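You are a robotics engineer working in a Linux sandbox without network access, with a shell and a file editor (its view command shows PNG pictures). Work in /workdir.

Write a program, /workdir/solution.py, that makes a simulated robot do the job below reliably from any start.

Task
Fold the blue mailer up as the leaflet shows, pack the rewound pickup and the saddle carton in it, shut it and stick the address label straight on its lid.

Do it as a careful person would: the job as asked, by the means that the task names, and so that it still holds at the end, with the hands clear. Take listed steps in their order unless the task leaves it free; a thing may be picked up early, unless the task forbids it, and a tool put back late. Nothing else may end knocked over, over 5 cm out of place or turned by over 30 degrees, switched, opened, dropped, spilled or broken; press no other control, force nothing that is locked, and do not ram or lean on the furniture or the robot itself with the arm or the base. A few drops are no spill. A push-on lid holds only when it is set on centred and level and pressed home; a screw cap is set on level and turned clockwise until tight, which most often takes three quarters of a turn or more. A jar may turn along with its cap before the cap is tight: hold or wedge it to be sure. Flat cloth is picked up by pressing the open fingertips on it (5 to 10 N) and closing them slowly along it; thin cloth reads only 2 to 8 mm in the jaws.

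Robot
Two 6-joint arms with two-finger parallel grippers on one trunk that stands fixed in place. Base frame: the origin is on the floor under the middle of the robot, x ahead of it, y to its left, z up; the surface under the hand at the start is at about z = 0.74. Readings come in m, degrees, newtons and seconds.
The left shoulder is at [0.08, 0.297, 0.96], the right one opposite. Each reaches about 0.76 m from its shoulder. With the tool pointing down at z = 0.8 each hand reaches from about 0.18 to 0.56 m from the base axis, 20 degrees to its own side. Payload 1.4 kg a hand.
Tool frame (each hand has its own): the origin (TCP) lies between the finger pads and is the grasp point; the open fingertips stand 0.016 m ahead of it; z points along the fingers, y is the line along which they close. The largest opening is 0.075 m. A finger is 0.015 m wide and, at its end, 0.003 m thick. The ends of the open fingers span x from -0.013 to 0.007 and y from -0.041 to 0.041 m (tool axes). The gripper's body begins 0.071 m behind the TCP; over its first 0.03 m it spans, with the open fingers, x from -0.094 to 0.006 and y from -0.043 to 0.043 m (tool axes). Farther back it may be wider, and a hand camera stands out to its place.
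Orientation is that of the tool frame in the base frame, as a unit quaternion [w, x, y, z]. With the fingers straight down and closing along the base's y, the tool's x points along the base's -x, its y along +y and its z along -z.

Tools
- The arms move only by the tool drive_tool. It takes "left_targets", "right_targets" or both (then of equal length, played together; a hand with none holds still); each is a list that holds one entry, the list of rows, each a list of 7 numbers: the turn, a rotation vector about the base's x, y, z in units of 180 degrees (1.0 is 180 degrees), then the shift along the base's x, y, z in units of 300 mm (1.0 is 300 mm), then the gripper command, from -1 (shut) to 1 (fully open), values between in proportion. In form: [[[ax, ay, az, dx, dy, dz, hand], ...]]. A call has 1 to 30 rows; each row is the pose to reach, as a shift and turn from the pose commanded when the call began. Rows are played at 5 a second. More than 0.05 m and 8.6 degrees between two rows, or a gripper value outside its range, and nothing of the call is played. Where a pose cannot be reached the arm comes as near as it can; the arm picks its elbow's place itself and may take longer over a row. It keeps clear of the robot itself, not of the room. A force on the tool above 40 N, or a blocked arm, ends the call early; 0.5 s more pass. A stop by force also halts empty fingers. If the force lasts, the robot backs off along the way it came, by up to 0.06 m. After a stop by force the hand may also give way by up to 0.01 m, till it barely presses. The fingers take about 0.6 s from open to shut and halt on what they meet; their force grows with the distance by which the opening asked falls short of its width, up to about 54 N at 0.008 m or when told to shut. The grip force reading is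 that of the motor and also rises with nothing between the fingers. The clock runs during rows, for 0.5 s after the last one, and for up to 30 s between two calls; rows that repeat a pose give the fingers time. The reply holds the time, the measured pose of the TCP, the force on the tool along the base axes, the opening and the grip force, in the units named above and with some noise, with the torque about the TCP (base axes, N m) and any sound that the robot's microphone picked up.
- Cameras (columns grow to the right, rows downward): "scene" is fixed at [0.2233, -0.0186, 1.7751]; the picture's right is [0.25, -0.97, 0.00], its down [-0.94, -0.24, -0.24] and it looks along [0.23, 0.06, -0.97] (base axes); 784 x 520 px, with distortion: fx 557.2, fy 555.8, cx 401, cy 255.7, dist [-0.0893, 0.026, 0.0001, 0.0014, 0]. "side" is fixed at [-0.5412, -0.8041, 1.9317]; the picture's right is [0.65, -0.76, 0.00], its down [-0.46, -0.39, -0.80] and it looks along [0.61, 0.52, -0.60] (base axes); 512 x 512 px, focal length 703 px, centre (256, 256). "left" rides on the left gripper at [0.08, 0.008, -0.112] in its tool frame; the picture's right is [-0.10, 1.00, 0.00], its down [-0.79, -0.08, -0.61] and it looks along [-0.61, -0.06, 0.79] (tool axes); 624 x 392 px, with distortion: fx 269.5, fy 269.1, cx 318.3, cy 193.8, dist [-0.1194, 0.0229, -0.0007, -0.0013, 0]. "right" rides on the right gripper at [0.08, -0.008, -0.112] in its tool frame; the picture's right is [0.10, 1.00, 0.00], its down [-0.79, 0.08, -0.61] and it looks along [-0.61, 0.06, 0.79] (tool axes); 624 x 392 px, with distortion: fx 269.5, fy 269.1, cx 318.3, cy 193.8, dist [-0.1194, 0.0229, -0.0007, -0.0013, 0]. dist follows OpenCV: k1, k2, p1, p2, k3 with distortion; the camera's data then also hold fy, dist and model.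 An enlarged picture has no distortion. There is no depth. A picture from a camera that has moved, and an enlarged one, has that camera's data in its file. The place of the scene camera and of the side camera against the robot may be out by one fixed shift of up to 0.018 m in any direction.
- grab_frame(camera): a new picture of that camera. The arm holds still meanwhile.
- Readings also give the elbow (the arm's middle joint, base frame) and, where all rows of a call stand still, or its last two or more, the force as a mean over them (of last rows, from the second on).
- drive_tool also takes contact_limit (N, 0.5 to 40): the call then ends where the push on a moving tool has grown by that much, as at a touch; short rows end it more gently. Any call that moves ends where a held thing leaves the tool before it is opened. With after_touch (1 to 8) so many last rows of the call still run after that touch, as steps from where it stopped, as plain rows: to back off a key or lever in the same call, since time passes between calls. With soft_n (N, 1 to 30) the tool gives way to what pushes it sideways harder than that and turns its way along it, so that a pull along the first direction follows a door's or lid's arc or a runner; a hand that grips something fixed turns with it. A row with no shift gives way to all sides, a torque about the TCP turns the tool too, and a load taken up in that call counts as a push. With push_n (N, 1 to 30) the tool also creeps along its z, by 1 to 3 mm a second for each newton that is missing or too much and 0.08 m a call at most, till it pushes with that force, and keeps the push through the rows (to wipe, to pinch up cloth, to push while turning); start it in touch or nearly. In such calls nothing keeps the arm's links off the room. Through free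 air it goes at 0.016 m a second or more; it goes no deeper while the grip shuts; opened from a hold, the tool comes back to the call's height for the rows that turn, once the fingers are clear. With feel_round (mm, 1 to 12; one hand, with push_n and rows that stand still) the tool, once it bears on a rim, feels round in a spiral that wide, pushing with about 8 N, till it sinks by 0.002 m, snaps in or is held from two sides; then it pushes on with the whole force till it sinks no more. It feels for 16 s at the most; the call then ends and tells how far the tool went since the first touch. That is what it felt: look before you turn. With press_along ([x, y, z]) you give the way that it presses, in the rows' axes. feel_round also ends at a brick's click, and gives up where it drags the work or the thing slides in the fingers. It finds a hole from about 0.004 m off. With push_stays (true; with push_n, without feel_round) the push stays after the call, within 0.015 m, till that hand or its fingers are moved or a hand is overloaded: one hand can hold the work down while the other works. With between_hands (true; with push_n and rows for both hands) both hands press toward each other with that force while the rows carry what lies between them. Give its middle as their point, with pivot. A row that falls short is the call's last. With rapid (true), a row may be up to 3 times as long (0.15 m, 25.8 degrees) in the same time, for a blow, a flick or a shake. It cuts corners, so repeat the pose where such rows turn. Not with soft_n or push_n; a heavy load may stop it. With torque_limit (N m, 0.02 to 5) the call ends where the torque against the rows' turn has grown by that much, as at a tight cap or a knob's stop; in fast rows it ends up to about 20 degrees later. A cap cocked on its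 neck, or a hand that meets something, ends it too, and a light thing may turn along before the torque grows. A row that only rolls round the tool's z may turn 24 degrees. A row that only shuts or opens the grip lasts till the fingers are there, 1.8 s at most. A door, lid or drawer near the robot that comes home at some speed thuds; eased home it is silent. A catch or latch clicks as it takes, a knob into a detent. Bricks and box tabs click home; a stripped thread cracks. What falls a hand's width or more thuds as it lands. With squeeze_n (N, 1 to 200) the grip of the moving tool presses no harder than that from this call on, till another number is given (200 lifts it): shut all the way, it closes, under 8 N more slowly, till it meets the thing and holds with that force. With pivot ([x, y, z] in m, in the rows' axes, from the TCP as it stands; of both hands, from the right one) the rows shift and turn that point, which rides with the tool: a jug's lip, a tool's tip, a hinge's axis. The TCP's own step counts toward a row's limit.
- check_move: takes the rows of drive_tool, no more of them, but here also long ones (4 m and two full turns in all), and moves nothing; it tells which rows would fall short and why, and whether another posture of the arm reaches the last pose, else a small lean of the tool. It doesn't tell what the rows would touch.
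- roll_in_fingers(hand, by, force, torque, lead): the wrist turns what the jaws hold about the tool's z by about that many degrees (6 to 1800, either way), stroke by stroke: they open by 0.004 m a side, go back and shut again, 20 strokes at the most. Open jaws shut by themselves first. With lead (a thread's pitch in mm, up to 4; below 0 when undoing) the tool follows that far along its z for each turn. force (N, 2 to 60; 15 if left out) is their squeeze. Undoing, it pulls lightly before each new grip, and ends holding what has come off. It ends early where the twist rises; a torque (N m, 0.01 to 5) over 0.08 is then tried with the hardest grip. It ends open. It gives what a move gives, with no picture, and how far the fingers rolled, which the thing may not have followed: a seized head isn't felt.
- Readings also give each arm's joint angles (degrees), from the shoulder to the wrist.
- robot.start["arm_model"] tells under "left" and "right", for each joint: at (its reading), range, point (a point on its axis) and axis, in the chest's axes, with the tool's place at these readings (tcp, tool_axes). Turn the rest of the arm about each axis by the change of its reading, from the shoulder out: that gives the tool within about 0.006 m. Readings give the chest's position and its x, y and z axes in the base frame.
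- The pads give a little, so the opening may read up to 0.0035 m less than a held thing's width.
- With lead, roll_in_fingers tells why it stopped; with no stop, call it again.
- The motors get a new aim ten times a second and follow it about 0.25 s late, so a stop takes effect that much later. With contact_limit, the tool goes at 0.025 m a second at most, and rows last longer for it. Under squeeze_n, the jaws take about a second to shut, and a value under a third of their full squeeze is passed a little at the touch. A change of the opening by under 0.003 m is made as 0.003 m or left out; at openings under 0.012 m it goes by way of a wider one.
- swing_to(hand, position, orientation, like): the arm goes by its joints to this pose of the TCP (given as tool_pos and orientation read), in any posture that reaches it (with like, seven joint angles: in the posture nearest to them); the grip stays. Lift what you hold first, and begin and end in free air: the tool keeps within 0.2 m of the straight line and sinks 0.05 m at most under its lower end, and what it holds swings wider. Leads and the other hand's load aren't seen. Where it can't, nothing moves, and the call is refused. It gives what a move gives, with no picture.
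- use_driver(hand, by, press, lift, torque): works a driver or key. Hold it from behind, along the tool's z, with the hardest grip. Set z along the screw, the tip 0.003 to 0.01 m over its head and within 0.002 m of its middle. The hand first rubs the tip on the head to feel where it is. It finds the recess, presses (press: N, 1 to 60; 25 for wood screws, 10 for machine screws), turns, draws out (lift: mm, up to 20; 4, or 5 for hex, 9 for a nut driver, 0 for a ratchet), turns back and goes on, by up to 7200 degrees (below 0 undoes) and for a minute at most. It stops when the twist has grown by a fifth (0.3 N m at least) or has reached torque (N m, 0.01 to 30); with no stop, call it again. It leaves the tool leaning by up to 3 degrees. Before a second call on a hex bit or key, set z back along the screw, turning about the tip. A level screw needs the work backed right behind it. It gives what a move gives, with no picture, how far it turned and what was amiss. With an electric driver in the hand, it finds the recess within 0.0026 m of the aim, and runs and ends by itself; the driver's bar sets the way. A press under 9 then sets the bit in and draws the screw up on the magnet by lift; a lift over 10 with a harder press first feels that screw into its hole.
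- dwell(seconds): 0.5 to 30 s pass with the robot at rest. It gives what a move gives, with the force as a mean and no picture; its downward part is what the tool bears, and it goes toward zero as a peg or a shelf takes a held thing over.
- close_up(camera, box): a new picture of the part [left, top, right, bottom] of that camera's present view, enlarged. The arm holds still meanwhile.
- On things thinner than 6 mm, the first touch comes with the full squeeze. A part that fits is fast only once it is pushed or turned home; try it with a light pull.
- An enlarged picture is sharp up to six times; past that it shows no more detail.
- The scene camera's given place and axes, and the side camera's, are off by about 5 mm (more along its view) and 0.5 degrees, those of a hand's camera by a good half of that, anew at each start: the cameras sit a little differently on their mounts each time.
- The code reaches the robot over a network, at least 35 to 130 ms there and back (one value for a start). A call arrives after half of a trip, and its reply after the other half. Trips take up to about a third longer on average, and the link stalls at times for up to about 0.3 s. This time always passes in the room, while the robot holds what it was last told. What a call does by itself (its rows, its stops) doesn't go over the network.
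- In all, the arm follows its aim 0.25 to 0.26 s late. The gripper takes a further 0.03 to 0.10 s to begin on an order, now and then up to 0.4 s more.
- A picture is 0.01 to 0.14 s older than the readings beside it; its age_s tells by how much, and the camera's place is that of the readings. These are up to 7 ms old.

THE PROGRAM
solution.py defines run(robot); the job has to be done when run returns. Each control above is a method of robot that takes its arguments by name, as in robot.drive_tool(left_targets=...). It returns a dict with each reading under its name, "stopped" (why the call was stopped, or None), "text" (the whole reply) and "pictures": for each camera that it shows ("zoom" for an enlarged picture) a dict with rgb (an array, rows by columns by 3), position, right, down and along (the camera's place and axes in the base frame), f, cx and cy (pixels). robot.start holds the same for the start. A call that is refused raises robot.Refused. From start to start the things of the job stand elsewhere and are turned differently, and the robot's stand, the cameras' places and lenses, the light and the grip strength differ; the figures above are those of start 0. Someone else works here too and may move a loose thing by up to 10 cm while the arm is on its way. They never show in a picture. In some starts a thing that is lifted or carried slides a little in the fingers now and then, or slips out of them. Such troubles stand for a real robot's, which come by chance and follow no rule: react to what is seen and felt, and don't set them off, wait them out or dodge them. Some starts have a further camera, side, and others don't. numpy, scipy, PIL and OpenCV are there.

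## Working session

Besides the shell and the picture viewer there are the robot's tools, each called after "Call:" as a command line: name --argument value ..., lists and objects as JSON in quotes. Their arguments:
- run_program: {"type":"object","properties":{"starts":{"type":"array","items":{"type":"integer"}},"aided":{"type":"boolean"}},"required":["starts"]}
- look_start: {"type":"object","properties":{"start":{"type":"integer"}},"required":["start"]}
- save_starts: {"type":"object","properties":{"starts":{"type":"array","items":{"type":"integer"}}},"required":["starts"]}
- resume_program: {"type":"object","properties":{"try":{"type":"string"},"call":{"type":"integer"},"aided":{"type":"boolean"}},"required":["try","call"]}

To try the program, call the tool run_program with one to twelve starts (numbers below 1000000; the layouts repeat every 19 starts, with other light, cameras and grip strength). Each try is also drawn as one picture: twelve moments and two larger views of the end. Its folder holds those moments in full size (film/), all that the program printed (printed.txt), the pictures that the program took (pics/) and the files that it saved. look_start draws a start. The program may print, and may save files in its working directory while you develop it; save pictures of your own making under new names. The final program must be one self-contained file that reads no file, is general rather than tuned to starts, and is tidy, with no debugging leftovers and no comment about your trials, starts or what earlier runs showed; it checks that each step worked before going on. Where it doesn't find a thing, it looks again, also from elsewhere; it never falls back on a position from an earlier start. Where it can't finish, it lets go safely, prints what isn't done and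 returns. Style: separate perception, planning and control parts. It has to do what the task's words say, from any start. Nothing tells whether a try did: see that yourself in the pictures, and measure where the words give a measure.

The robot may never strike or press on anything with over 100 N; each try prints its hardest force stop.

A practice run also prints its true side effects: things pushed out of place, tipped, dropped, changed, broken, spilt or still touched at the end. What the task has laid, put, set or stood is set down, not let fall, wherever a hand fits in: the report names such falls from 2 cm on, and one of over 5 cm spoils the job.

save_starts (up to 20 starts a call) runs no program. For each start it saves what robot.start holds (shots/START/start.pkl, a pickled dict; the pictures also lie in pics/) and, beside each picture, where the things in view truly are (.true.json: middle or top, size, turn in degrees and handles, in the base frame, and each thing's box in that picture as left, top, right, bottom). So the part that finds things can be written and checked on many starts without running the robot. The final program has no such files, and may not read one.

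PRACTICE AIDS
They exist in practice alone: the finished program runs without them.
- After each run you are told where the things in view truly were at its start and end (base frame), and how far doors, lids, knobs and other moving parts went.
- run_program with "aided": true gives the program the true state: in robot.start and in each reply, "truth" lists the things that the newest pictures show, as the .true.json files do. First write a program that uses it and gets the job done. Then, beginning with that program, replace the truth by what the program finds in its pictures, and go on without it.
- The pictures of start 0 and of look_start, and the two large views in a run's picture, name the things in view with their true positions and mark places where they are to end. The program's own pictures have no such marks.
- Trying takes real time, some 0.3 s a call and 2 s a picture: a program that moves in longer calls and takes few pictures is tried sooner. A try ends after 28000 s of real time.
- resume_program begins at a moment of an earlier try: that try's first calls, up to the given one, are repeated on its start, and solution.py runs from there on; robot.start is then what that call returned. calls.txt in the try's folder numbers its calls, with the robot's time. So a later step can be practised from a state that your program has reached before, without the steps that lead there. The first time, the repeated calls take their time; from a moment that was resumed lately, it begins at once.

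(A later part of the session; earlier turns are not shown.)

```bash
cd /workdir && cat src/50_planning.py src/60_control.py
```

```text
# ======================================================================================
# Planning: clearances, the hand's attitude along a stroke, routes through free air
# ======================================================================================

CLEAR = np.minimum(2 + 0.08 * BALL_BACK, 11)
CLEAR_IN_TOUCH = np.where(BALL_BACK < 10, -99, np.minimum(0.07 * BALL_BACK - 2, 6))
CLEAR_OF_ROBOT = 14.0
AMPLE = 25.0
FIRM = 6.0


class Stop:
    """A station of a stroke: the poses that may serve, and what the hand does and meets there."""

    def __init__(self, poses, mailer, opening=0.0, force=(0, 0, 0), touch=(), ignore=(), cost=0.0, speed=50.0, toward=None):
        self.poses = np.reshape(poses, (-1, 4, 4))
        self.cost = cost + np.zeros(len(self.poses))
        self.mailer, self.touch, self.ignore = mailer, touch, ignore
        self.opening, self.force, self.speed = opening, np.array(force, float), speed
        self.pose, self.apart, self.toward, self.peak = self.poses[0], False, toward, None

    def at(self, frame):
        """The same stop with the mailer lying elsewhere; one that is apart from the mailer stays where it is."""
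        shift, moved = np.eye(4) if self.apart else frame @ inverse(self.mailer.frame), copy.copy(self)
        moved.poses, moved.pose, moved.force = shift @ self.poses, shift @ self.pose, shift[:3, :3] @ self.force
        moved.mailer = self.mailer.moved(frame)
        return moved


class Room:
    """What the arms have to keep clear of, besides the mailer and each other, and the least slack that a stroke may have."""

    def __init__(self, blocks=(), near_edge=0.0, left_edge=np.inf):
        self.blocks, self.near_edge, self.left_edge, self.least = dict(blocks), near_edge, left_edge, -6.0

    def lenient(self):
        """For carrying out what has been planned, although the mailer is then seen to lie a little differently."""
        room = copy.copy(self)
        room.least = 2 * self.least
        return room

    def slack(self, balls, mailer, touch=(), ignore=(), others=None):
        """For each posture, how much more room its spheres have than they need (AMPLE at most)."""
        points = balls.reshape(-1, 3)
        radii, clear, in_touch = (np.tile(a, len(balls)) for a in (BALL_RADII, CLEAR, CLEAR_IN_TOUCH))
        lowest = points[:, 2] - radii - clear
        slack = np.minimum(points[:, 2] - radii - mailer.frame[2, 3] - (in_touch if "table" in touch else clear), AMPLE)

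        def limit(top, distances, needed):
            low = np.flatnonzero(lowest < top + AMPLE)
            slack[low] = np.minimum(slack[low], distances(points[low], radii[low]) - radii[low] - needed[low])

        limit(PLATFORM.top, lambda at, _: PLATFORM.distances(at), np.maximum(clear, CLEAR_OF_ROBOT))
        for name, block in self.blocks.items():
            if name not in ignore:
                limit(block.top, lambda at, _: block.distances(at), in_touch if name in touch else clear)
        for touched, needed in ((True, in_touch), (False, clear)):
            names = [name for name in PANELS if (name in touch) == touched and name not in ignore]
            limit(mailer.top(), lambda at, r: mailer.distances(at, names, r + AMPLE + 11), needed)
        slack = slack.reshape(len(balls), -1).min(1)
        if others is not None:
            free = np.flatnonzero(slack > self.least)
            slack[free] = np.minimum(slack[free], gaps(balls[free], others) - CLEAR_OF_ROBOT)
        return slack


def gaps(balls, others):
    """The least distance between each posture's spheres and those of the other arm's postures."""
    coarse = (BALL_BACK > 30) | (np.arange(len(BALL_BACK)) % 6 == 0)
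    mine, radii = balls[:, coarse] - others[0, 0], BALL_RADII[coarse]
    least = np.full(len(balls), np.inf)
    for other in others[:, coarse] - others[0, 0]:
        low, high = (other - radii[:, None]).min(0), (other + radii[:, None]).max(0)
        near = (np.maximum(low - mine, mine - high).max(-1) < radii + CLEAR_OF_ROBOT + AMPLE)
        points = mine[near]
        squares = (points ** 2).sum(1) + (other ** 2).sum(1)[:, None] - 2 * other @ points.T
        distances = np.full(near.shape, np.inf, np.float32)
        distances[near] = (np.sqrt(np.maximum(squares, 0)) - radii[:, None]).min(0, initial=np.inf)
        least = np.minimum(least, (distances - radii).min(1))
    return least


def rate(arm, room, stop, chosen, others):
    """What speaks against some of a stop's poses: nearness to joint limits and obstacles.

    For a firm push the motors aim well beyond the pose, and the robot refuses aims that would meet itself."""
    q, joint_slack = arm.solve(stop.poses[chosen])
    cost = np.where(joint_slack < 6 + room.least / 2, np.inf, np.maximum(16 - joint_slack, 0) ** 2 / 50)
    open_ = np.flatnonzero(np.isfinite(cost))
    if len(open_):
        slack = room.slack(arm.balls(q[open_], stop.opening), stop.mailer, stop.touch, stop.ignore, others)
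        force, free = stop.force if stop.peak is None else stop.peak, slack > room.least
        if np.linalg.norm(force) > FIRM and free.any():
            balls = arm.balls(arm.aim(q[open_[free]], force), stop.opening)
            apart = (PLATFORM.distances(balls.reshape(-1, 3)).reshape(len(balls), -1) - BALL_RADII).min(1)
            apart = apart if others is None else np.minimum(apart, gaps(balls, others) + 5)
            slack[free] = np.minimum(slack[free], apart - CLEAR_OF_ROBOT)
        cost[open_] += np.where(slack <= room.least, np.inf, np.maximum(10 - slack, 0) ** 2 / 60 + np.maximum(-slack, 0) * 2)
    return cost


def plan_stroke(arm, room, stops, others=None):
    """Choose a pose at each stop so that the hand keeps clear and turns little; gives the cost, in which the worst stop counts more."""
    trail, total, before = [], None, None
    for stop in stops:
        axes = stop.poses[:, :3, :3].reshape(-1, 9).astype(np.float32)
        if before is None:
            best, came = np.zeros(len(axes)), np.zeros(len(axes), int)
        else:
            squares = np.maximum(3 - axes @ before.T, 0) * 3283
            through = np.where((squares < 33 ** 2) | (squares.size == 1), squares / 500 + np.sqrt(squares) / 40, np.inf) + total
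            best, came = through.min(1), through.argmin(1)
        chosen = np.flatnonzero(np.isfinite(best + stop.cost))
        tightness = rate(arm, room, stop, chosen, others)
        cost = best[chosen] + stop.cost[chosen] + tightness
        keep = np.argsort(cost)[:min(np.isfinite(cost).sum(), 700)]
        if not len(keep):
            return np.inf
        chosen, total = chosen[keep], cost[keep].astype(np.float32)
        trail.append((chosen, came[chosen], tightness[keep]))
        before = axes[chosen]
    place, worst = 0, 0
    for stop, (chosen, came, tightness) in zip(stops[::-1], trail[::-1]):
        stop.pose, worst, place = stop.poses[chosen[place]], max(worst, tightness[place]), came[place]
    return float(total[0] / len(stops) + worst / 4)


def plan_route(arm, room, mailer, start, goal, others):
    """A way through free air between two (pose, opening) pairs, as stops; slow where it is narrow."""
    def state(tip, opening):
        return np.r_[arm.solve(tip)[0], opening]

    def slack(states):
        return room.slack(arm.balls(states[:, :6], states[:, 6]), mailer, others=others)

    def places(states):
        return arm.forward(states[:, :6])[:, :3, 3]

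    def needed(states):
        from_ends = np.linalg.norm(places(states)[:, None] - places(ends), axis=-1)
        return np.minimum((np.minimum(end_slack, 6) - 1.5 + 0.15 * from_ends).min(1), margin)

    def leg(a, b):
        states = a + (b - a) * np.linspace(0, 1, int(np.linalg.norm((b - a) * weights) / 7) + 2)[:, None]
        room_left = slack(states)
        short = needed(states) - room_left
        return states, room_left, states[short.argmax()] if short.max() > 0 else None

    def waypoints(count):
        tips = []
        for tip, _ in (start, goal):
            ways = (-tip[:3, 2], Z, unit(Z - tip[:3, 2]), unit(Z + arm.mirror * Y), unit(Z - X), unit(0.2 * Z + arm.mirror * Y))
            tips += [pose(away * way) @ tip for away in (20, 50, 100, 170) for way in ways]
            for away in np.geomspace(12, 220, count):
                tips.append(pose(away * unit(random.normal(0, 1, 3) + 0.6 * Z)) @ tip @ small_motion([0, 0, 0, *random.normal(0, away / 14, 3)]))
        spots = random.uniform((250, 60, 880), (480, 400, 1060), (60, 3)) * (1, arm.mirror, 1)
        openings = [start[1]] * (len(tips) // 2) + [goal[1]] * (len(tips) // 2 + len(spots))
        q, joint_slack = arm.solve(np.array(tips + [natural_pose(arm, spot, *random.normal(0, (20, 20, 50))) for spot in spots]))
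        states = np.c_[q, openings]
        return np.concatenate([ends, states[(joint_slack > 6) & (slack(states) > needed(states))]])

    def search(nodes, power):
        """Try the shortest way through some nodes; drop its blocked legs, shun others that pass near them, and try again."""
        squares, legs = (((nodes[:, None] - nodes) * weights) ** 2).sum(-1) + 1e-6, {}
        lengths = squares ** (power / 2) + 25
        for _ in range(150 * power):
            before, way = dijkstra(lengths, indices=1, return_predecessors=True)[1], [0]
            if before[0] < 0:
                break
            while way[-1] != 1:
                way.append(before[way[-1]])
            pairs = list(zip(way, way[1:]))
            legs |= {pair: leg(*nodes[list(pair)]) for pair in pairs if pair not in legs}
            blocked = [pair for pair in pairs if legs[pair][2] is not None]
            if not blocked:
                return nodes[way], [legs[pair][:2] for pair in pairs]
            for pair in blocked:
                off = (((nodes - legs[pair][2]) * weights) ** 2).sum(1)
                toward = off[:, None] - off + squares
                share = np.clip(toward / squares / 2, 0, 1)
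                lengths *= 1 + 0.6 * (off[:, None] + share * (share * squares - toward) < 30 ** 2)
                lengths[pair] = lengths[pair[::-1]] = 0
        return None

    weights = np.array([380, 380, 330, 240, 190, 110, 0.6])
    ends = np.array([state(*start), state(*goal)])
    end_slack, random = slack(ends), np.random.default_rng(0)
    for count, power, margin in ((0, 1, 6), (60, 2, 6), (0, 1, 2), (80, 2, 2), (250, 2, -1)):
        found = search(waypoints(count), power)
        if found:
            break
    else:
        raise Setback(f"no free way for the {arm.name} arm")
    stops = []
    for states, room_left in search(np.concatenate([ends, found[0][1:-1]]), 1)[1]:
        speeds = np.clip(50 + 9 * np.array([room_left[max(i - 5, 0):i + 6].min() for i in range(len(states))]), 45, 260)
        stops += [Stop(tip, mailer, opening, speed=speed) for tip, opening, speed in zip(arm.forward(states[:, :6]), states[:, 6], speeds)][1:]
    for stop in stops[-2:]:
        stop.speed = min(stop.speed, 60)
    return stops


def natural_pose(arm, position, pitch=0.0, sideways=0.0, roll=0.0):
    """Fingers down in the arm's own plane, then pitched outward, swung sideways and rolled."""
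    heading = np.degrees(np.arctan2(*(np.asarray(position)[:2] - arm.root[:2])[::-1]))
    return pose(position, turn(Z, heading) @ turn(Y, -pitch) @ turn(X, sideways) @ turn(Z, roll) @ DOWN)


# ======================================================================================
# Control
# ======================================================================================

HARDEST_PUSH = 8.5


class Rig:
    """Drives the arms along true fingertip poses and takes calibrated pictures."""

    def __init__(self, robot):
        self.robot = robot
        self.reply = start = robot.start
        self.arms = {hand: Arm(hand, start["arm_model"][hand], start["chest position"]) for hand in HANDS}
        self.calibration = Calibration(self.arms)
        self.lenses = {name: View(picture) for name, picture in start["pictures"].items()}
        self.mounts = {hand: inverse(self.read_tip(hand)) @ self.lenses[hand].given for hand in HANDS}
        self.command = {hand: self.read_tip(hand) for hand in HANDS}
        self.grip = dict.fromkeys(HANDS, FULL_OPENING)
        self.unsure = set()
        self.clicks = 0

    def read_tip(self, hand):
        w, x, y, z = self.reply[f"{hand}_orientation"]
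        axes = Rotation.from_quat([x, y, z, w]).as_matrix()
        return pose(1000 * np.array(self.reply[f"{hand}_tool_pos"]), axes) @ TIP_IN_TOOL

    def motor(self, hand):
        return np.radians(np.array(self.reply[f"{hand}_joint angles"])[REAL_JOINTS])

    def tip(self, hand):
        """Where the fingertips truly are."""
        arm = self.arms[hand]
        return arm.forward(arm.true_joints(arm.solve(self.read_tip(hand))[0]))

    def opening(self, hand):
        return 1000 * self.reply[f"{hand}_opening"]

    def force(self, hand):
        return np.array(self.reply[f"{hand}_wrist_force"])

    def balls(self, hand):
        return self.arms[hand].balls(self.arms[hand].solve(self.tip(hand))[0][None], self.opening(hand))

    def claims(self, hand):
        """The spheres that the other arm has to keep clear of: where this one is, and where it is told to be."""
        arm = self.arms[hand]
        return np.concatenate([self.balls(hand), arm.balls(arm.solve(self.command[hand])[0][None], self.opening(hand))])

    def commanded(self, hand, stop):
        """The pose to command so that the fingertips truly come to a stop's pose and press with its force."""
        arm = self.arms[hand]
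        q, slack = arm.solve(stop.pose)
        if slack < -12:
            raise Trouble(f"a pose is out of the {hand} arm's reach")
        return arm.forward(arm.aim(q, stop.force))

    def follow(self, hand, stops, hold=1, **options):
        """Move a hand through some stops and keep it at the last for some rows; gives False if the robot cut the move short."""
        poses = np.array([self.command[hand]] + [self.commanded(hand, stop) for stop in stops])
        grips = np.array([self.grip[hand]] + [stop.opening for stop in stops])
        steps = np.array([stop.speed for stop in stops]) / 5
        durations = [np.linalg.norm(np.diff(poses[:, :3, 3], axis=0), axis=1) / np.minimum(steps, 42),
                     np.linalg.norm(turn_between(poses[:-1], poses[1:]), axis=1) / np.minimum(steps * 0.6, 7.5),
                     np.abs(np.diff(grips)) / (2 * steps)]
        clock = np.r_[0, np.cumsum(1e-6 + np.max(durations, 0))]
        times = np.r_[np.linspace(0, clock[-1], int(np.ceil(clock[-1])) + 1)[1:], [clock[-1]] * hold]
        places = np.interp(times, clock, np.arange(len(clock)))
        legs = np.minimum(places.astype(int), len(stops) - 1)
        rows = [(blend(*poses[leg:leg + 2], place - leg), grip) for leg, place, grip in zip(legs, places, np.interp(times, clock, grips))]
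        nudges = 0
        while rows:
            played, why = self.send(hand, rows[:30], **options)
            rows = rows[played:]
            if "out of reach" in why and nudges < 6:
                nudges, away = nudges + 1, self.arms[hand].mirror * Y if "other arm" in why else X
                rows = [(pose((3 + nudges) * max(1 - i / 10, 0) * away) @ tip, grip) for i, (tip, grip) in enumerate(rows)]
            elif why and "left the tool" not in why:
                return False
            if why:
                rows = self.lead_in(hand, *rows[0]) + rows[1:]
        return True

    def push(self, hand, stops, holding=None):
        """Follow stops that press on the card; where the fingers lag, press harder until they get there.

        If the other hand holds the card at a stop, it takes up the push, and the stops go along as far as it gives."""
        def given(stop):
            return self.tip(other) @ inverse(held) @ stop.pose if holding else stop.pose

        arm, other, more = self.arms[hand], OTHER[hand], 0.0
        held = self.tip(other)
        for stop in stops:
            way, q = unit(stop.force if stop.toward is None else stop.toward), arm.solve(stop.pose)[0]
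            give, planned = (arm.forward(q + arm.lead(q, way)) - stop.pose)[:3, 3] @ way, stop.force @ way
            for _ in range(4):
                more = np.clip(more, -planned, HARDEST_PUSH - planned)
                if holding:
                    self.follow(other, [Stop(holding.pose, stop.mailer, 0, holding.force - stop.force * (1, 1, 0), speed=150)], hold=0)
                self.follow(hand, [Stop(given(stop), stop.mailer, stop.opening, stop.force + more * way, speed=stop.speed)], hold=0)
                lag, hardest = (given(stop) - self.tip(hand))[:3, 3] @ way, planned + more > HARDEST_PUSH - 0.1
                more += 0.9 * lag / give
                if lag < 3 or hardest:
                    break

    def lead_in(self, hand, tip, grip):
        """Rows from the present command to another that is near."""
        return [(blend(self.command[hand], tip, share), grip) for share in (0.25, 0.5, 0.75, 1)]

    def send(self, hand, rows, **options):
        """Play (pose, opening) rows; gives how many were played and, if not all, why."""
        before = self.command[hand]
        start, tools = before @ inverse(TIP_IN_TOOL), np.array([tip for tip, _ in rows]) @ inverse(TIP_IN_TOOL)
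        targets = np.c_[turn_between(start, tools) / 180, (tools - start)[:, :3, 3] / 300, [2 * grip / FULL_OPENING - 1 for _, grip in rows]]
        self.reply = self.robot.drive_tool(**{f"{hand}_targets": [targets.tolist()]}, **options)
        self.clicks += "click" in self.reply["text"]
        short = re.search(r"out of reach.*?row (\d+)(.*?)(?:short by ([\d.]+) m|$)", self.reply["text"], re.M)
        why = self.reply["stopped"] or (short[0] if short else "")
        row = re.search(r"row (\d+)", why)
        last = min(int(row[1]), len(rows)) - 1 if row else len(rows) - 1
        self.command[hand], self.grip[hand] = rows[last]
        if self.reply["stopped"]:
            self.take_readings(renew=OTHER[hand] if "left the tool" in why else None)
        elif short:
            before = rows[last - 1][0] if last else before
            step = np.linalg.norm((self.command[hand] - before)[:3, 3]) + 1e-6
            self.command[hand] = blend(self.command[hand], before, min(1000 * float(short[3] or 0) / step, 1))
            self.unsure.add(hand)
        return last + (not why), why

    def take_readings(self, renew):
        """After a stop both arms are told to stay where they are; one of them may have its push renewed."""
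        pushing, self.command = self.command, {hand: self.read_tip(hand) for hand in HANDS}
        self.unsure = set(HANDS)
        if renew and np.linalg.norm((pushing[renew] - self.command[renew])[:3, 3]) > 8:
            self.send(renew, self.lead_in(renew, pushing[renew], self.grip[renew]))

    def settle(self, hand):
        """After a stop or a row that fell short it is not known just where a hand is told to be; in free air, tell it anew."""
        if hand in self.unsure:
            tip = self.read_tip(hand)
            with contextlib.suppress(self.robot.Refused):
                self.reply = self.robot.swing_to(hand=hand, position=self.reply[f"{hand}_tool_pos"], like=self.reply[f"{hand}_joint angles"],
                                                 orientation=self.reply[f"{hand}_orientation"])
            self.command[hand] = tip
            self.unsure.remove(hand)

    def wait(self, seconds):
        self.reply = self.robot.dwell(seconds=seconds)

    def look(self, camera, around=None, radius=None):
        """A picture, enlarged to a ball round a point if one is given."""
        if around is None:
            self.reply = self.reply | self.robot.grab_frame(camera=camera)
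            return self.placed(View(self.reply["pictures"][camera]), camera)
        lens = self.lenses[camera]
        frame = self.camera_frame(camera)
        half = radius * lens.focal[0] / np.linalg.norm(around - frame[:3, 3]) * lens.size / lens.size[1]
        half = np.clip(half, lens.size / 12, lens.size / 2 - 1)
        middle = np.clip(lens.project(around, frame), half, lens.size - half)
        self.reply = self.reply | self.robot.close_up(camera=camera, box=[int(v) for v in (*middle - half, *middle + half)])
        return self.placed(View(self.reply["pictures"]["zoom"]), camera)

    def camera_frame(self, camera):
        mount = small_motion(self.calibration.mounts.get(camera, np.zeros(6)))
        return (self.tip(camera) @ self.mounts[camera] if camera in HANDS else self.lenses[camera].given) @ mount

    def placed(self, view, camera):
        if camera in HANDS:
            arm = self.arms[camera]
            view.hand, view.mount = camera, self.mounts[camera]
            view.motor = arm.solve(self.read_tip(camera))[0]
            view.sag = arm.sag(view.motor)
        view.frame = self.camera_frame(camera)
        view.arms = np.concatenate([np.c_[self.balls(hand)[0], BALL_RADII] for hand in HANDS])
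        return view
```

```bash
cd /workdir && sed -n 1,120p src/55_strokes.py; echo .......; sed -n 400,600p src/55_strokes.py
```

```text
# ======================================================================================
# Planning: the strokes that fold the card
# ======================================================================================

def all_attitudes():
    """The hand's axes for every lean up to 72 degrees and every roll."""
    leans = [np.eye(3)] + [turn((cos(way), sin(way), 0), 12 * ring) for ring in range(1, 7)
                           for way in np.arange(0, 360, 360 / (8, 12, 18, 24, 36, 36)[ring - 1])]
    return np.array([lean @ turn(Z, roll) @ DOWN for lean in leans for roll in np.arange(0, 360, 22.5)])


ATTITUDES = all_attitudes()
LEANS = np.degrees(np.arccos(-ATTITUDES[:, 2, 2]))
LIFT_OPENING = 44.0
TUCK_FOLD = 120.0
PIN_FORCE, DRAG = 22.0, 1.2
LATCH_FORCES = (10, 15, 20, 25)
LABEL_FREE, LABEL_DROOP = 71.0, 4.0
OUTER, INNER = -1, 1
TIP_BALLS = HAND_BALLS[HAND_BALLS[:, 2] > -50]


def tip_poses(mailer, point, *normals):
    """Poses of the shut fingers whose tip rests, at a point, on planes with these normals."""
    axes = mailer.frame[:3, :3] @ ATTITUDES
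    return pose(point + sum((np.abs(normal @ axes) @ (6.5, 3, 0))[:, None] * normal for normal in normals), axes)


def grip_axes(panel, slope, slant, sign):
    """Axes, in the flat blank's frame, of a hand that meets a panel's free edge.

    The fingers close across a plane that rises from the crease at the slope, and slant within that plane."""
    back = turn(Z, slant) @ PANELS[panel].outward
    return turn(PANELS[panel].axis, slope) @ np.c_[np.cross(back, sign * Z), sign * Z, -back]


def grip_pose(mailer, panel, tip, slant, sign):
    """The fingers on both faces of a panel, their tips at a point of the flat blank."""
    return mailer.panel_frames()[panel] @ pose((*tip, CARD / 2), grip_axes(panel, 0, slant, sign))


def push_stop(mailer, panel, point, force=0.0, gap=0.0, face=OUTER, finger=0, opening=0.0, touch=(), attitudes=ATTITUDES,
              flank=8.0, **more):
    """One finger (1 or -1), or both shut (0), on a face of a panel, the tip over a point of the flat blank.

    Where the finger leans past the panel's edge, its flank bears on that edge instead, which is avoided beyond some millimetres."""
    frame, outline, axes = mailer.panel_frames()[panel], PANELS[panel], mailer.frame[:3, :3] @ attitudes
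    centres, radii = np.split(TIP_BALLS[finger * TIP_BALLS[:, 1] >= 0], [3], 1)
    balls = centres @ np.swapaxes(frame[:3, :3].T @ axes, 1, 2)
    beside = np.maximum(((balls[..., :2] + point) @ outline.normals.T - outline.limits).max(-1), 0)
    reach = np.sqrt(np.maximum(radii.T ** 2 - beside ** 2, 0))
    depths = np.where((reach > 0) | (radii.T < 1.6), reach - face * balls[..., 2], -np.inf)
    depth = depths.max(1)
    heights = CARD / 2 + face * (CARD / 2 + gap + depth)
    places = apply(frame, np.c_[np.tile(point, (len(depth), 1)), heights]) - finger * opening / 2 * axes[:, :, 1]
    stop = Stop(pose(places, axes), mailer, opening, -face * force * frame[:3, 2], (panel, *touch), **more)
    stop.cost += 1.7 * (1 + attitudes[:, 2, 2]) + ((depth - depths[:, radii[:, 0] < 2].max(1)) / flank) ** 2
    return stop


def bent(mailer, shares, slope):
    """The mailer with a chain of creases bent further, each by its share, until the last panel has a slope."""
    more = max(slope - sum(mailer.angles[name] for name in shares), 0)
    return mailer.folded({name: mailer.angles[name] + share * more for name, share in shares.items()})


def pad_stop(mailer, panel, shares, point, lean, slant, sign, below=0.0, beyond=0.0, press=0.0, lift=0.0,
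             opening=LIFT_OPENING, speed=30):
    """The end of the outer finger's pad at a point of a panel's underside, or below it or farther in."""
    frame = mailer.panel_frames()[panel]
    along = -frame[:3, :3] @ PANELS[panel].outward
    axes = mailer.frame[:3, :3] @ grip_axes(panel, 90 - lean, slant, sign)
    at = apply(frame, (*point, 0)) + beyond * along - below * Z
    at[2] = max(at[2], mailer.frame[2, 3] + 3 * sin(lean) + 6 * abs(sin(slant)))
    return Stop(pose(at + sign * axes[:, 1] * opening / 2, axes), mailer, opening, press * along + lift * frame[:3, 2],
                ("table", *shares), speed=speed, toward=frame[:3, 2])


def pry_stroke(mailer, panel, edge, shares, slope, slant, sign):
    """Press a finger's pad against a cut edge that lies on the table and draw it up by friction."""
    def stop(state, **more):
        return pad_stop(state, panel, shares, edge, 7, slant, sign, **more)

    stops = [stop(mailer, below=-22, beyond=-6, speed=50), stop(mailer, below=9, beyond=-6, lift=-3.5),
             stop(mailer, below=9, beyond=5, press=7, lift=-3.5), stop(mailer, below=9, beyond=5, press=7, lift=-3)]
    stops += [stop(bent(mailer, shares, part * slope), beyond=5, press=7, lift=1.5 + part, speed=10 + 15 * part) for part in (0.1, 0.3, 0.5, 0.75, 1)]
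    raised = stops[-1].mailer
    stops.append(stop(raised, beyond=-10, speed=60))
    stops[-1].mailer = mailer.sprung_back({name: (0.7 if len(shares) == 1 else 1) * raised.angles[name] for name in shares})
    return stops[:4], stops[4:-1], stops[-1:]


def scoop_stroke(mailer, panel, edge, tip, shares, slope, slant, sign):
    """Bring a finger under the edge of a panel that stands a little off the table, slide in and grip it."""
    def stop(state, lean, slanted, point=edge, **more):
        return pad_stop(state, panel, shares, point, lean, slanted * slant, sign, **more)

    stops = [stop(mailer, 12, 0.3, below=-20, beyond=-9, speed=50), stop(mailer, 12, 0.3, below=9, beyond=-9, lift=-1.5),
             stop(mailer, 12, 0.3, below=9, beyond=2, press=4.5, lift=-1.5)]
    for part in (0.4, 0.55, 0.7, 0.85, 1):
        stops.append(stop(bent(mailer, shares, part * slope), 12 + (78 - slope) * (part - 0.25) / 0.75, part,
                          below=4, beyond=4 * part + 2, press=5 - 3 * part, lift=1))
    state = stops[-1].mailer
    stops.append(stop(state, 90 - slope, 1, tip, opening=16))
    stops[-1].ignore = (panel,)
    return stops + [Stop(grip_pose(state, panel, tip, slant, sign), state, 0, touch=("table", *shares), ignore=(panel,), speed=25)]


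def hold_down(mailer, wall, angle, opening):
    """The force with which a hand that turns a wall has to keep the base on the table."""
    return -Z * (0 if opening else 0.7 + mailer.torque(wall, angle) / 80)


def ear_grip(mailer, wall, side, tip, slant, sign):
    """Makes the stops of a hand that holds a wall's ear; the ear may be bent to any angle that leaves it room."""
    s, w, ear = SIDE[side], 1 if wall == "back" else -1, f"{side} {wall} ear"

    def stop(angle, opening=0.0, back=0.0, bends=np.arange(0, 61, 7.5), speed=45):
        bends = np.array([bend for bend in bends if 43.5 * sin(bend - 4) * -cos(angle) < 3.5 * sin(angle)] or [0])
        poses = [grip_pose(mailer.folded({wall: angle, ear: bend}), ear, (s * tip[0], w * tip[1]), s * w * slant, sign)
.......
    return [Way(side, 0, roll_stroke, side, sign, holds=holds) for sign in (1, -1)]


def front_hold_ways(mailer, hand, press=0.7):
    return [Way(hand, 0.3 + abs(slant - 20) / 50, edge_hold_stroke, "front", np.clip(mailer.angles["front"], 76, 89), (SIDE[hand] * 30, -93), 42,
                SIDE[hand] * slant, sign, press) for slant in (0, 22, 38) for sign in (1, -1)]


def brace_ways(mailer, side):
    return [Way(side, abs(lean - 42) / 8 + abs(swing) / 15, brace_stroke, side, lean, swing) for lean in (42, 34) for swing in (0, 15, -15, 28, -28)]


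def tuck_ways(mailer):
    return [Way(hand, along / 60, tuck_stroke, SIDE[hand] * along, holds=lid_hold_ways(mailer, OTHER[hand]), pushes=True)
            for hand in HANDS for along in (-10, 10, 35)]


def lid_hold_ways(mailer, hand):
    """The lid is gripped across a flat wing, the fingers slanting so that their heel stays clear of the tuck."""
    s = SIDE[hand]
    return [Way(hand, abs(slant - 56) / 40, edge_hold_stroke, "lid", max(mailer.angles["lid"], 0), (s * 59, 155), 70, -s * slant, sign, 5)
            for slant, sign in ((40, -s), (52, -s), (64, -s), (74, s), (82, s))]


def wing_ways(mailer, side):
    return [Way(side, 0, wing_stroke, side, holds=front_hold_ways(mailer, OTHER[side], 12), pushes=True)]


def shut_ways(mailer):
    return [Way(hand, abs(slant) / 15 + 4 * (1 - leaning), shut_stroke, leaning, slant, sign, pushes=True)
            for hand in HANDS for leaning in (1, 0.8) for slant in (0, 15, -15) for sign in (1, -1)]


def ear_hold_stroke(mailer, wall, side, slant, sign):
    """Scoop up the ear of a flat wall just to have a hold on the mailer."""
    take = raise_stroke(mailer, wall, side, 0, (105, 80), 45, slant, sign)[0]
    held = take[-1]
    leave = [held] + [Stop(held.pose @ pose(-away * Z), held.mailer, 18, touch=held.touch, ignore=held.ignore) for away in (0, 20, 45)]
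    leave[-1].mailer = mailer.sprung_back({f"{side} {wall} ear": 45})
    return take, [], leave


def holding_ways(mailer):
    """Ways to take hold of the mailer in order to slide it."""
    ways = []
    for hand, (wall, angle) in itertools.product(HANDS, ((wall, mailer.angles[wall]) for wall in EARS)):
        s = SIDE[hand]
        if angle < 12:
            ways += [Way(hand, 3 + abs(slant) / 30, ear_hold_stroke, wall, hand, slant, s, spots=ear_spots(wall, hand), lifts=f"{hand} {wall} ear")
                     for slant in (0, 20, -15)]
        elif wall == "front" and angle > 40:
            ways += front_hold_ways(mailer, hand)
    return ways


def carry(stop, goal):
    """Stops that slide the mailer to another place, against its drag, while the hand holds it as at this stop."""
    start = stop.mailer.frame
    count = int(np.ceil(np.linalg.norm((goal - start)[:2, 3]) / 50 + np.linalg.norm(turn_between(start, goal)) / 14 - 0.01))
    stops = [stop.at(blend(start, goal, (i + 1) / count)) for i in range(count)]
    for before, after in zip([stop] + stops, stops):
        after.force += DRAG * unit((after.pose - before.pose)[:3, 3])
    return stops


def thing_stop(mailer, name, frame, pitch, roll, apart, up, opening, speed=55):
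    """The fingers across a thing's width, or some way above that."""
    grip = pose((0, 0, 6), turn(Y, pitch) @ turn(Z, roll) @ DOWN)
    stop = Stop(pose(up * Z) @ frame @ grip, mailer, min(SIZES[name][1] + opening, 72), speed=speed,
                touch=("table", "base", "front", "back", "lid", "tuck"), ignore=(name,))
    stop.apart = apart
    return stop


def pick_stroke(mailer, name, start, pitch, roll):
    stop = functools.partial(thing_stop, mailer, name, start, pitch, roll, True)
    return [stop(55, 30), stop(25, 30), stop(0, 30, 40), stop(0, -7, 30)], [stop(22, -7)], []


def transfer_stroke(mailer, name, start, pitch, roll, goal):
    """Grip a thing; lift it and lower it at a goal, from over the box's walls if that is where it goes; and leave it."""
    in_box = np.linalg.norm(goal[:3, 3] - mailer.point(0, 0)) < 60
    take, lift, _ = pick_stroke(mailer, name, start, pitch, roll)
    stop, high = functools.partial(thing_stop, mailer, name, goal, pitch, roll, not in_box), 72 if in_box else 22
    return take, lift + [stop(high, -7), stop(high / 2, -7), stop(8, -7), stop(-1, -7, 20)], [stop(0, 4, 20), stop(35, 4), stop(75, 4)]


def pick_ways(name, start):
    return [Way(hand, abs(pitch) / 30, pick_stroke, name, start, pitch, roll) for hand in HANDS for roll in (0, 180) for pitch in (0, 14, -14, 26, -26)]


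def transfer_ways(picks, goals):
    """Ways to take a thing to one of some (pose, cost) goals after one of some ways to pick it up."""
    return [Way(pick.hand, pick.cost + cost, transfer_stroke, *pick.details, goal @ pose(axes=turn(Z, flip)))
            for pick in picks for goal, cost in goals for flip in (0, 180)]


def berths(mailer, name):
    """Where a thing is set down in the box, as (pose, cost); tilted a little for the hand to clear the lid."""
    rows = {"carton": ((19, 17), (19, 23)), "pickup": ((-15, 4), (-13, 8))}[name]
    return [(mailer.frame @ pose((0, y, CARD + SIZES[name][1] / 2 * sin(tilt)), turn(X, tilt)), i / 2) for i, (y, tilt) in enumerate(rows)]


def label_stop(mailer, label, grip, tip, opening=0.0, away=0.0, speed=40):
    """The fingers, at a slope and a slant, on the near end of a label; their tips at a point in the frame where it lies."""
    slope, slant, sign = grip
    across = turn(X, -slope) @ Z
    back = turn(across, slant) @ turn(X, -slope) @ -Y
    axes = np.c_[np.cross(back, sign * across), sign * across, -back]
    return Stop(label @ pose(tip + (away + 6 * abs(sin(slant))) * back, axes), mailer, opening, touch=("lid",), ignore=("feeder",), speed=speed)


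def peel_stroke(mailer, label, grip):
    """Grip the end of the label that overhangs the feeder, and peel the label off."""
    def stop(lifted, *more, up=0.0):
        stop = label_stop(mailer, label, grip, (0, lifted - 40, up) - (lifted - 16) * turn(X, -grip[0]) @ Y, *more)
        stop.apart = True
        return stop

    return [stop(25, 52, 45), stop(25, 52, 20), stop(25, 52), stop(25, 0, 0, 25)], [stop(45), stop(65), stop(80)], [stop(80, up=45)]


def hanging_label(grip, up):
    """The pose, in the mailer's frame, of the held label with its far end some way above where that is to be stuck."""
    return pose(np.add(LABEL_ON_LID, (0, 40, up)), turn(X, -grip[0] - LABEL_DROOP)) @ pose(-40 * Y)


def stick_stroke(mailer, grip, amiss=np.eye(4)):
    """Set the far end of the held label on the lid, lower the rest about it, and draw the fingers out.

    Amiss is how the label hangs off its expected place, in the mailer's frame."""
    def stop(slope, *more, up=0.0):
        chord = LABEL_FREE * (1 - 0.1 * np.radians(hanging - slope) ** 2)
        return label_stop(mailer, mailer.frame @ inverse(amiss) @ pose(LABEL_ON_LID), grip, (0, 40, up) - chord * turn(X, -slope) @ Y, *more)

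    hanging = grip[0] + LABEL_DROOP
    there = [stop(slope) for slope in np.linspace(hanging, 12, 5)]
    return [stop(hanging, up=30), stop(hanging, up=6)], there, [stop(12, 8, away) for away in (0, 14, 28, 50)]


def press_stroke(mailer, spots, pitch, roll):
    """Press on the lid at some spots (x, y, the fingers' opening), one after the other."""
    def stop(x, y, opening, up, force=0.0):
        axes = turn(X, pitch) @ turn(Z, roll) @ DOWN
        return Stop(mailer.frame @ pose((x, y, LID_TOP + up + 6 * abs(sin(pitch))), axes), shut, opening, -force * Z, ("lid", "tuck"), speed=60)

    shut = mailer.folded({"lid": 91, "tuck": 89})
    presses = [stop(*spot, *press) for spot in spots for press in ((9,), (0, 4), (0, 10), (0, 10), (9,))]
    return [stop(*spots[0], 60)], presses, [stop(*spots[-1], 60)]


def peel_ways(label):
    return [Way("right", abs(slope - 42) / 10 + abs(slant) / 20, peel_stroke, label, (slope, slant, sign))
            for slope in (36, 45, 54) for slant in (0, 20, -20) for sign in (1, -1)]


def stick_ways(mailer, peels):
    return [Way("right", peel.cost, stick_stroke, peel.details[1], spots=spots_near(20, 18, (5, 20), (10, 25))) for peel in peels]


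def press_ways(mailer, spots):
    return [Way(hand, abs(pitch) / 20 + (hand == "right"), press_stroke, spots, pitch, roll) for hand in HANDS for pitch in (0, 15, 28) for roll in (90, -90)]


def lying_flat(mailer):
    return [name for name in PANELS if abs(mailer.panel_frames()[name][2, 2]) > 0.995]


def pin_stop(mailer, spots, aside=0.0):
    """The stop of a hand that holds the card down, at best leaning aside (along X) by some degrees; spots are (x, y, cost)."""
    steep = LEANS < 50
    leaning = 2.7 * ((ATTITUDES[steep, :2, 2] + (sin(aside), 0)) ** 2).sum(1) * (3 if aside else 1)
    cost = np.concatenate([leaning + extra for _, _, extra in spots])
    poses = np.concatenate([tip_poses(mailer, mailer.point(x, y, LID_TOP if mailer.angles["lid"] > 80 else CARD), Z)[steep] for x, y, _ in spots])
    return Stop(poses, mailer, 0, -PIN_FORCE * Z, ("table", *lying_flat(mailer)), cost=cost, speed=30)


def plan_pin(arm, room, stop, states, others):
    """Choose a pinning pose that is clear of the other arm and of the mailer in all its states."""
    order = np.argsort(stop.cost)
    best = np.inf
    for first in range(0, len(order), 400):
        chosen = order[first:first + 400]
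        if stop.cost[chosen[0]] > best:
            break
        cost = rate(arm, room, stop, chosen, others)
        for state in states:
            chosen, cost = chosen[np.isfinite(cost)], cost[np.isfinite(cost)]
            cost = np.maximum(cost, rate(arm, room, Stop(stop.poses, state, stop.opening, touch=stop.touch), chosen, None))
        cost += stop.cost[chosen]
        if cost.min(initial=np.inf) < best:
            best, stop.pose = cost.min(), stop.poses[chosen[cost.argmin()]]
    return best
```

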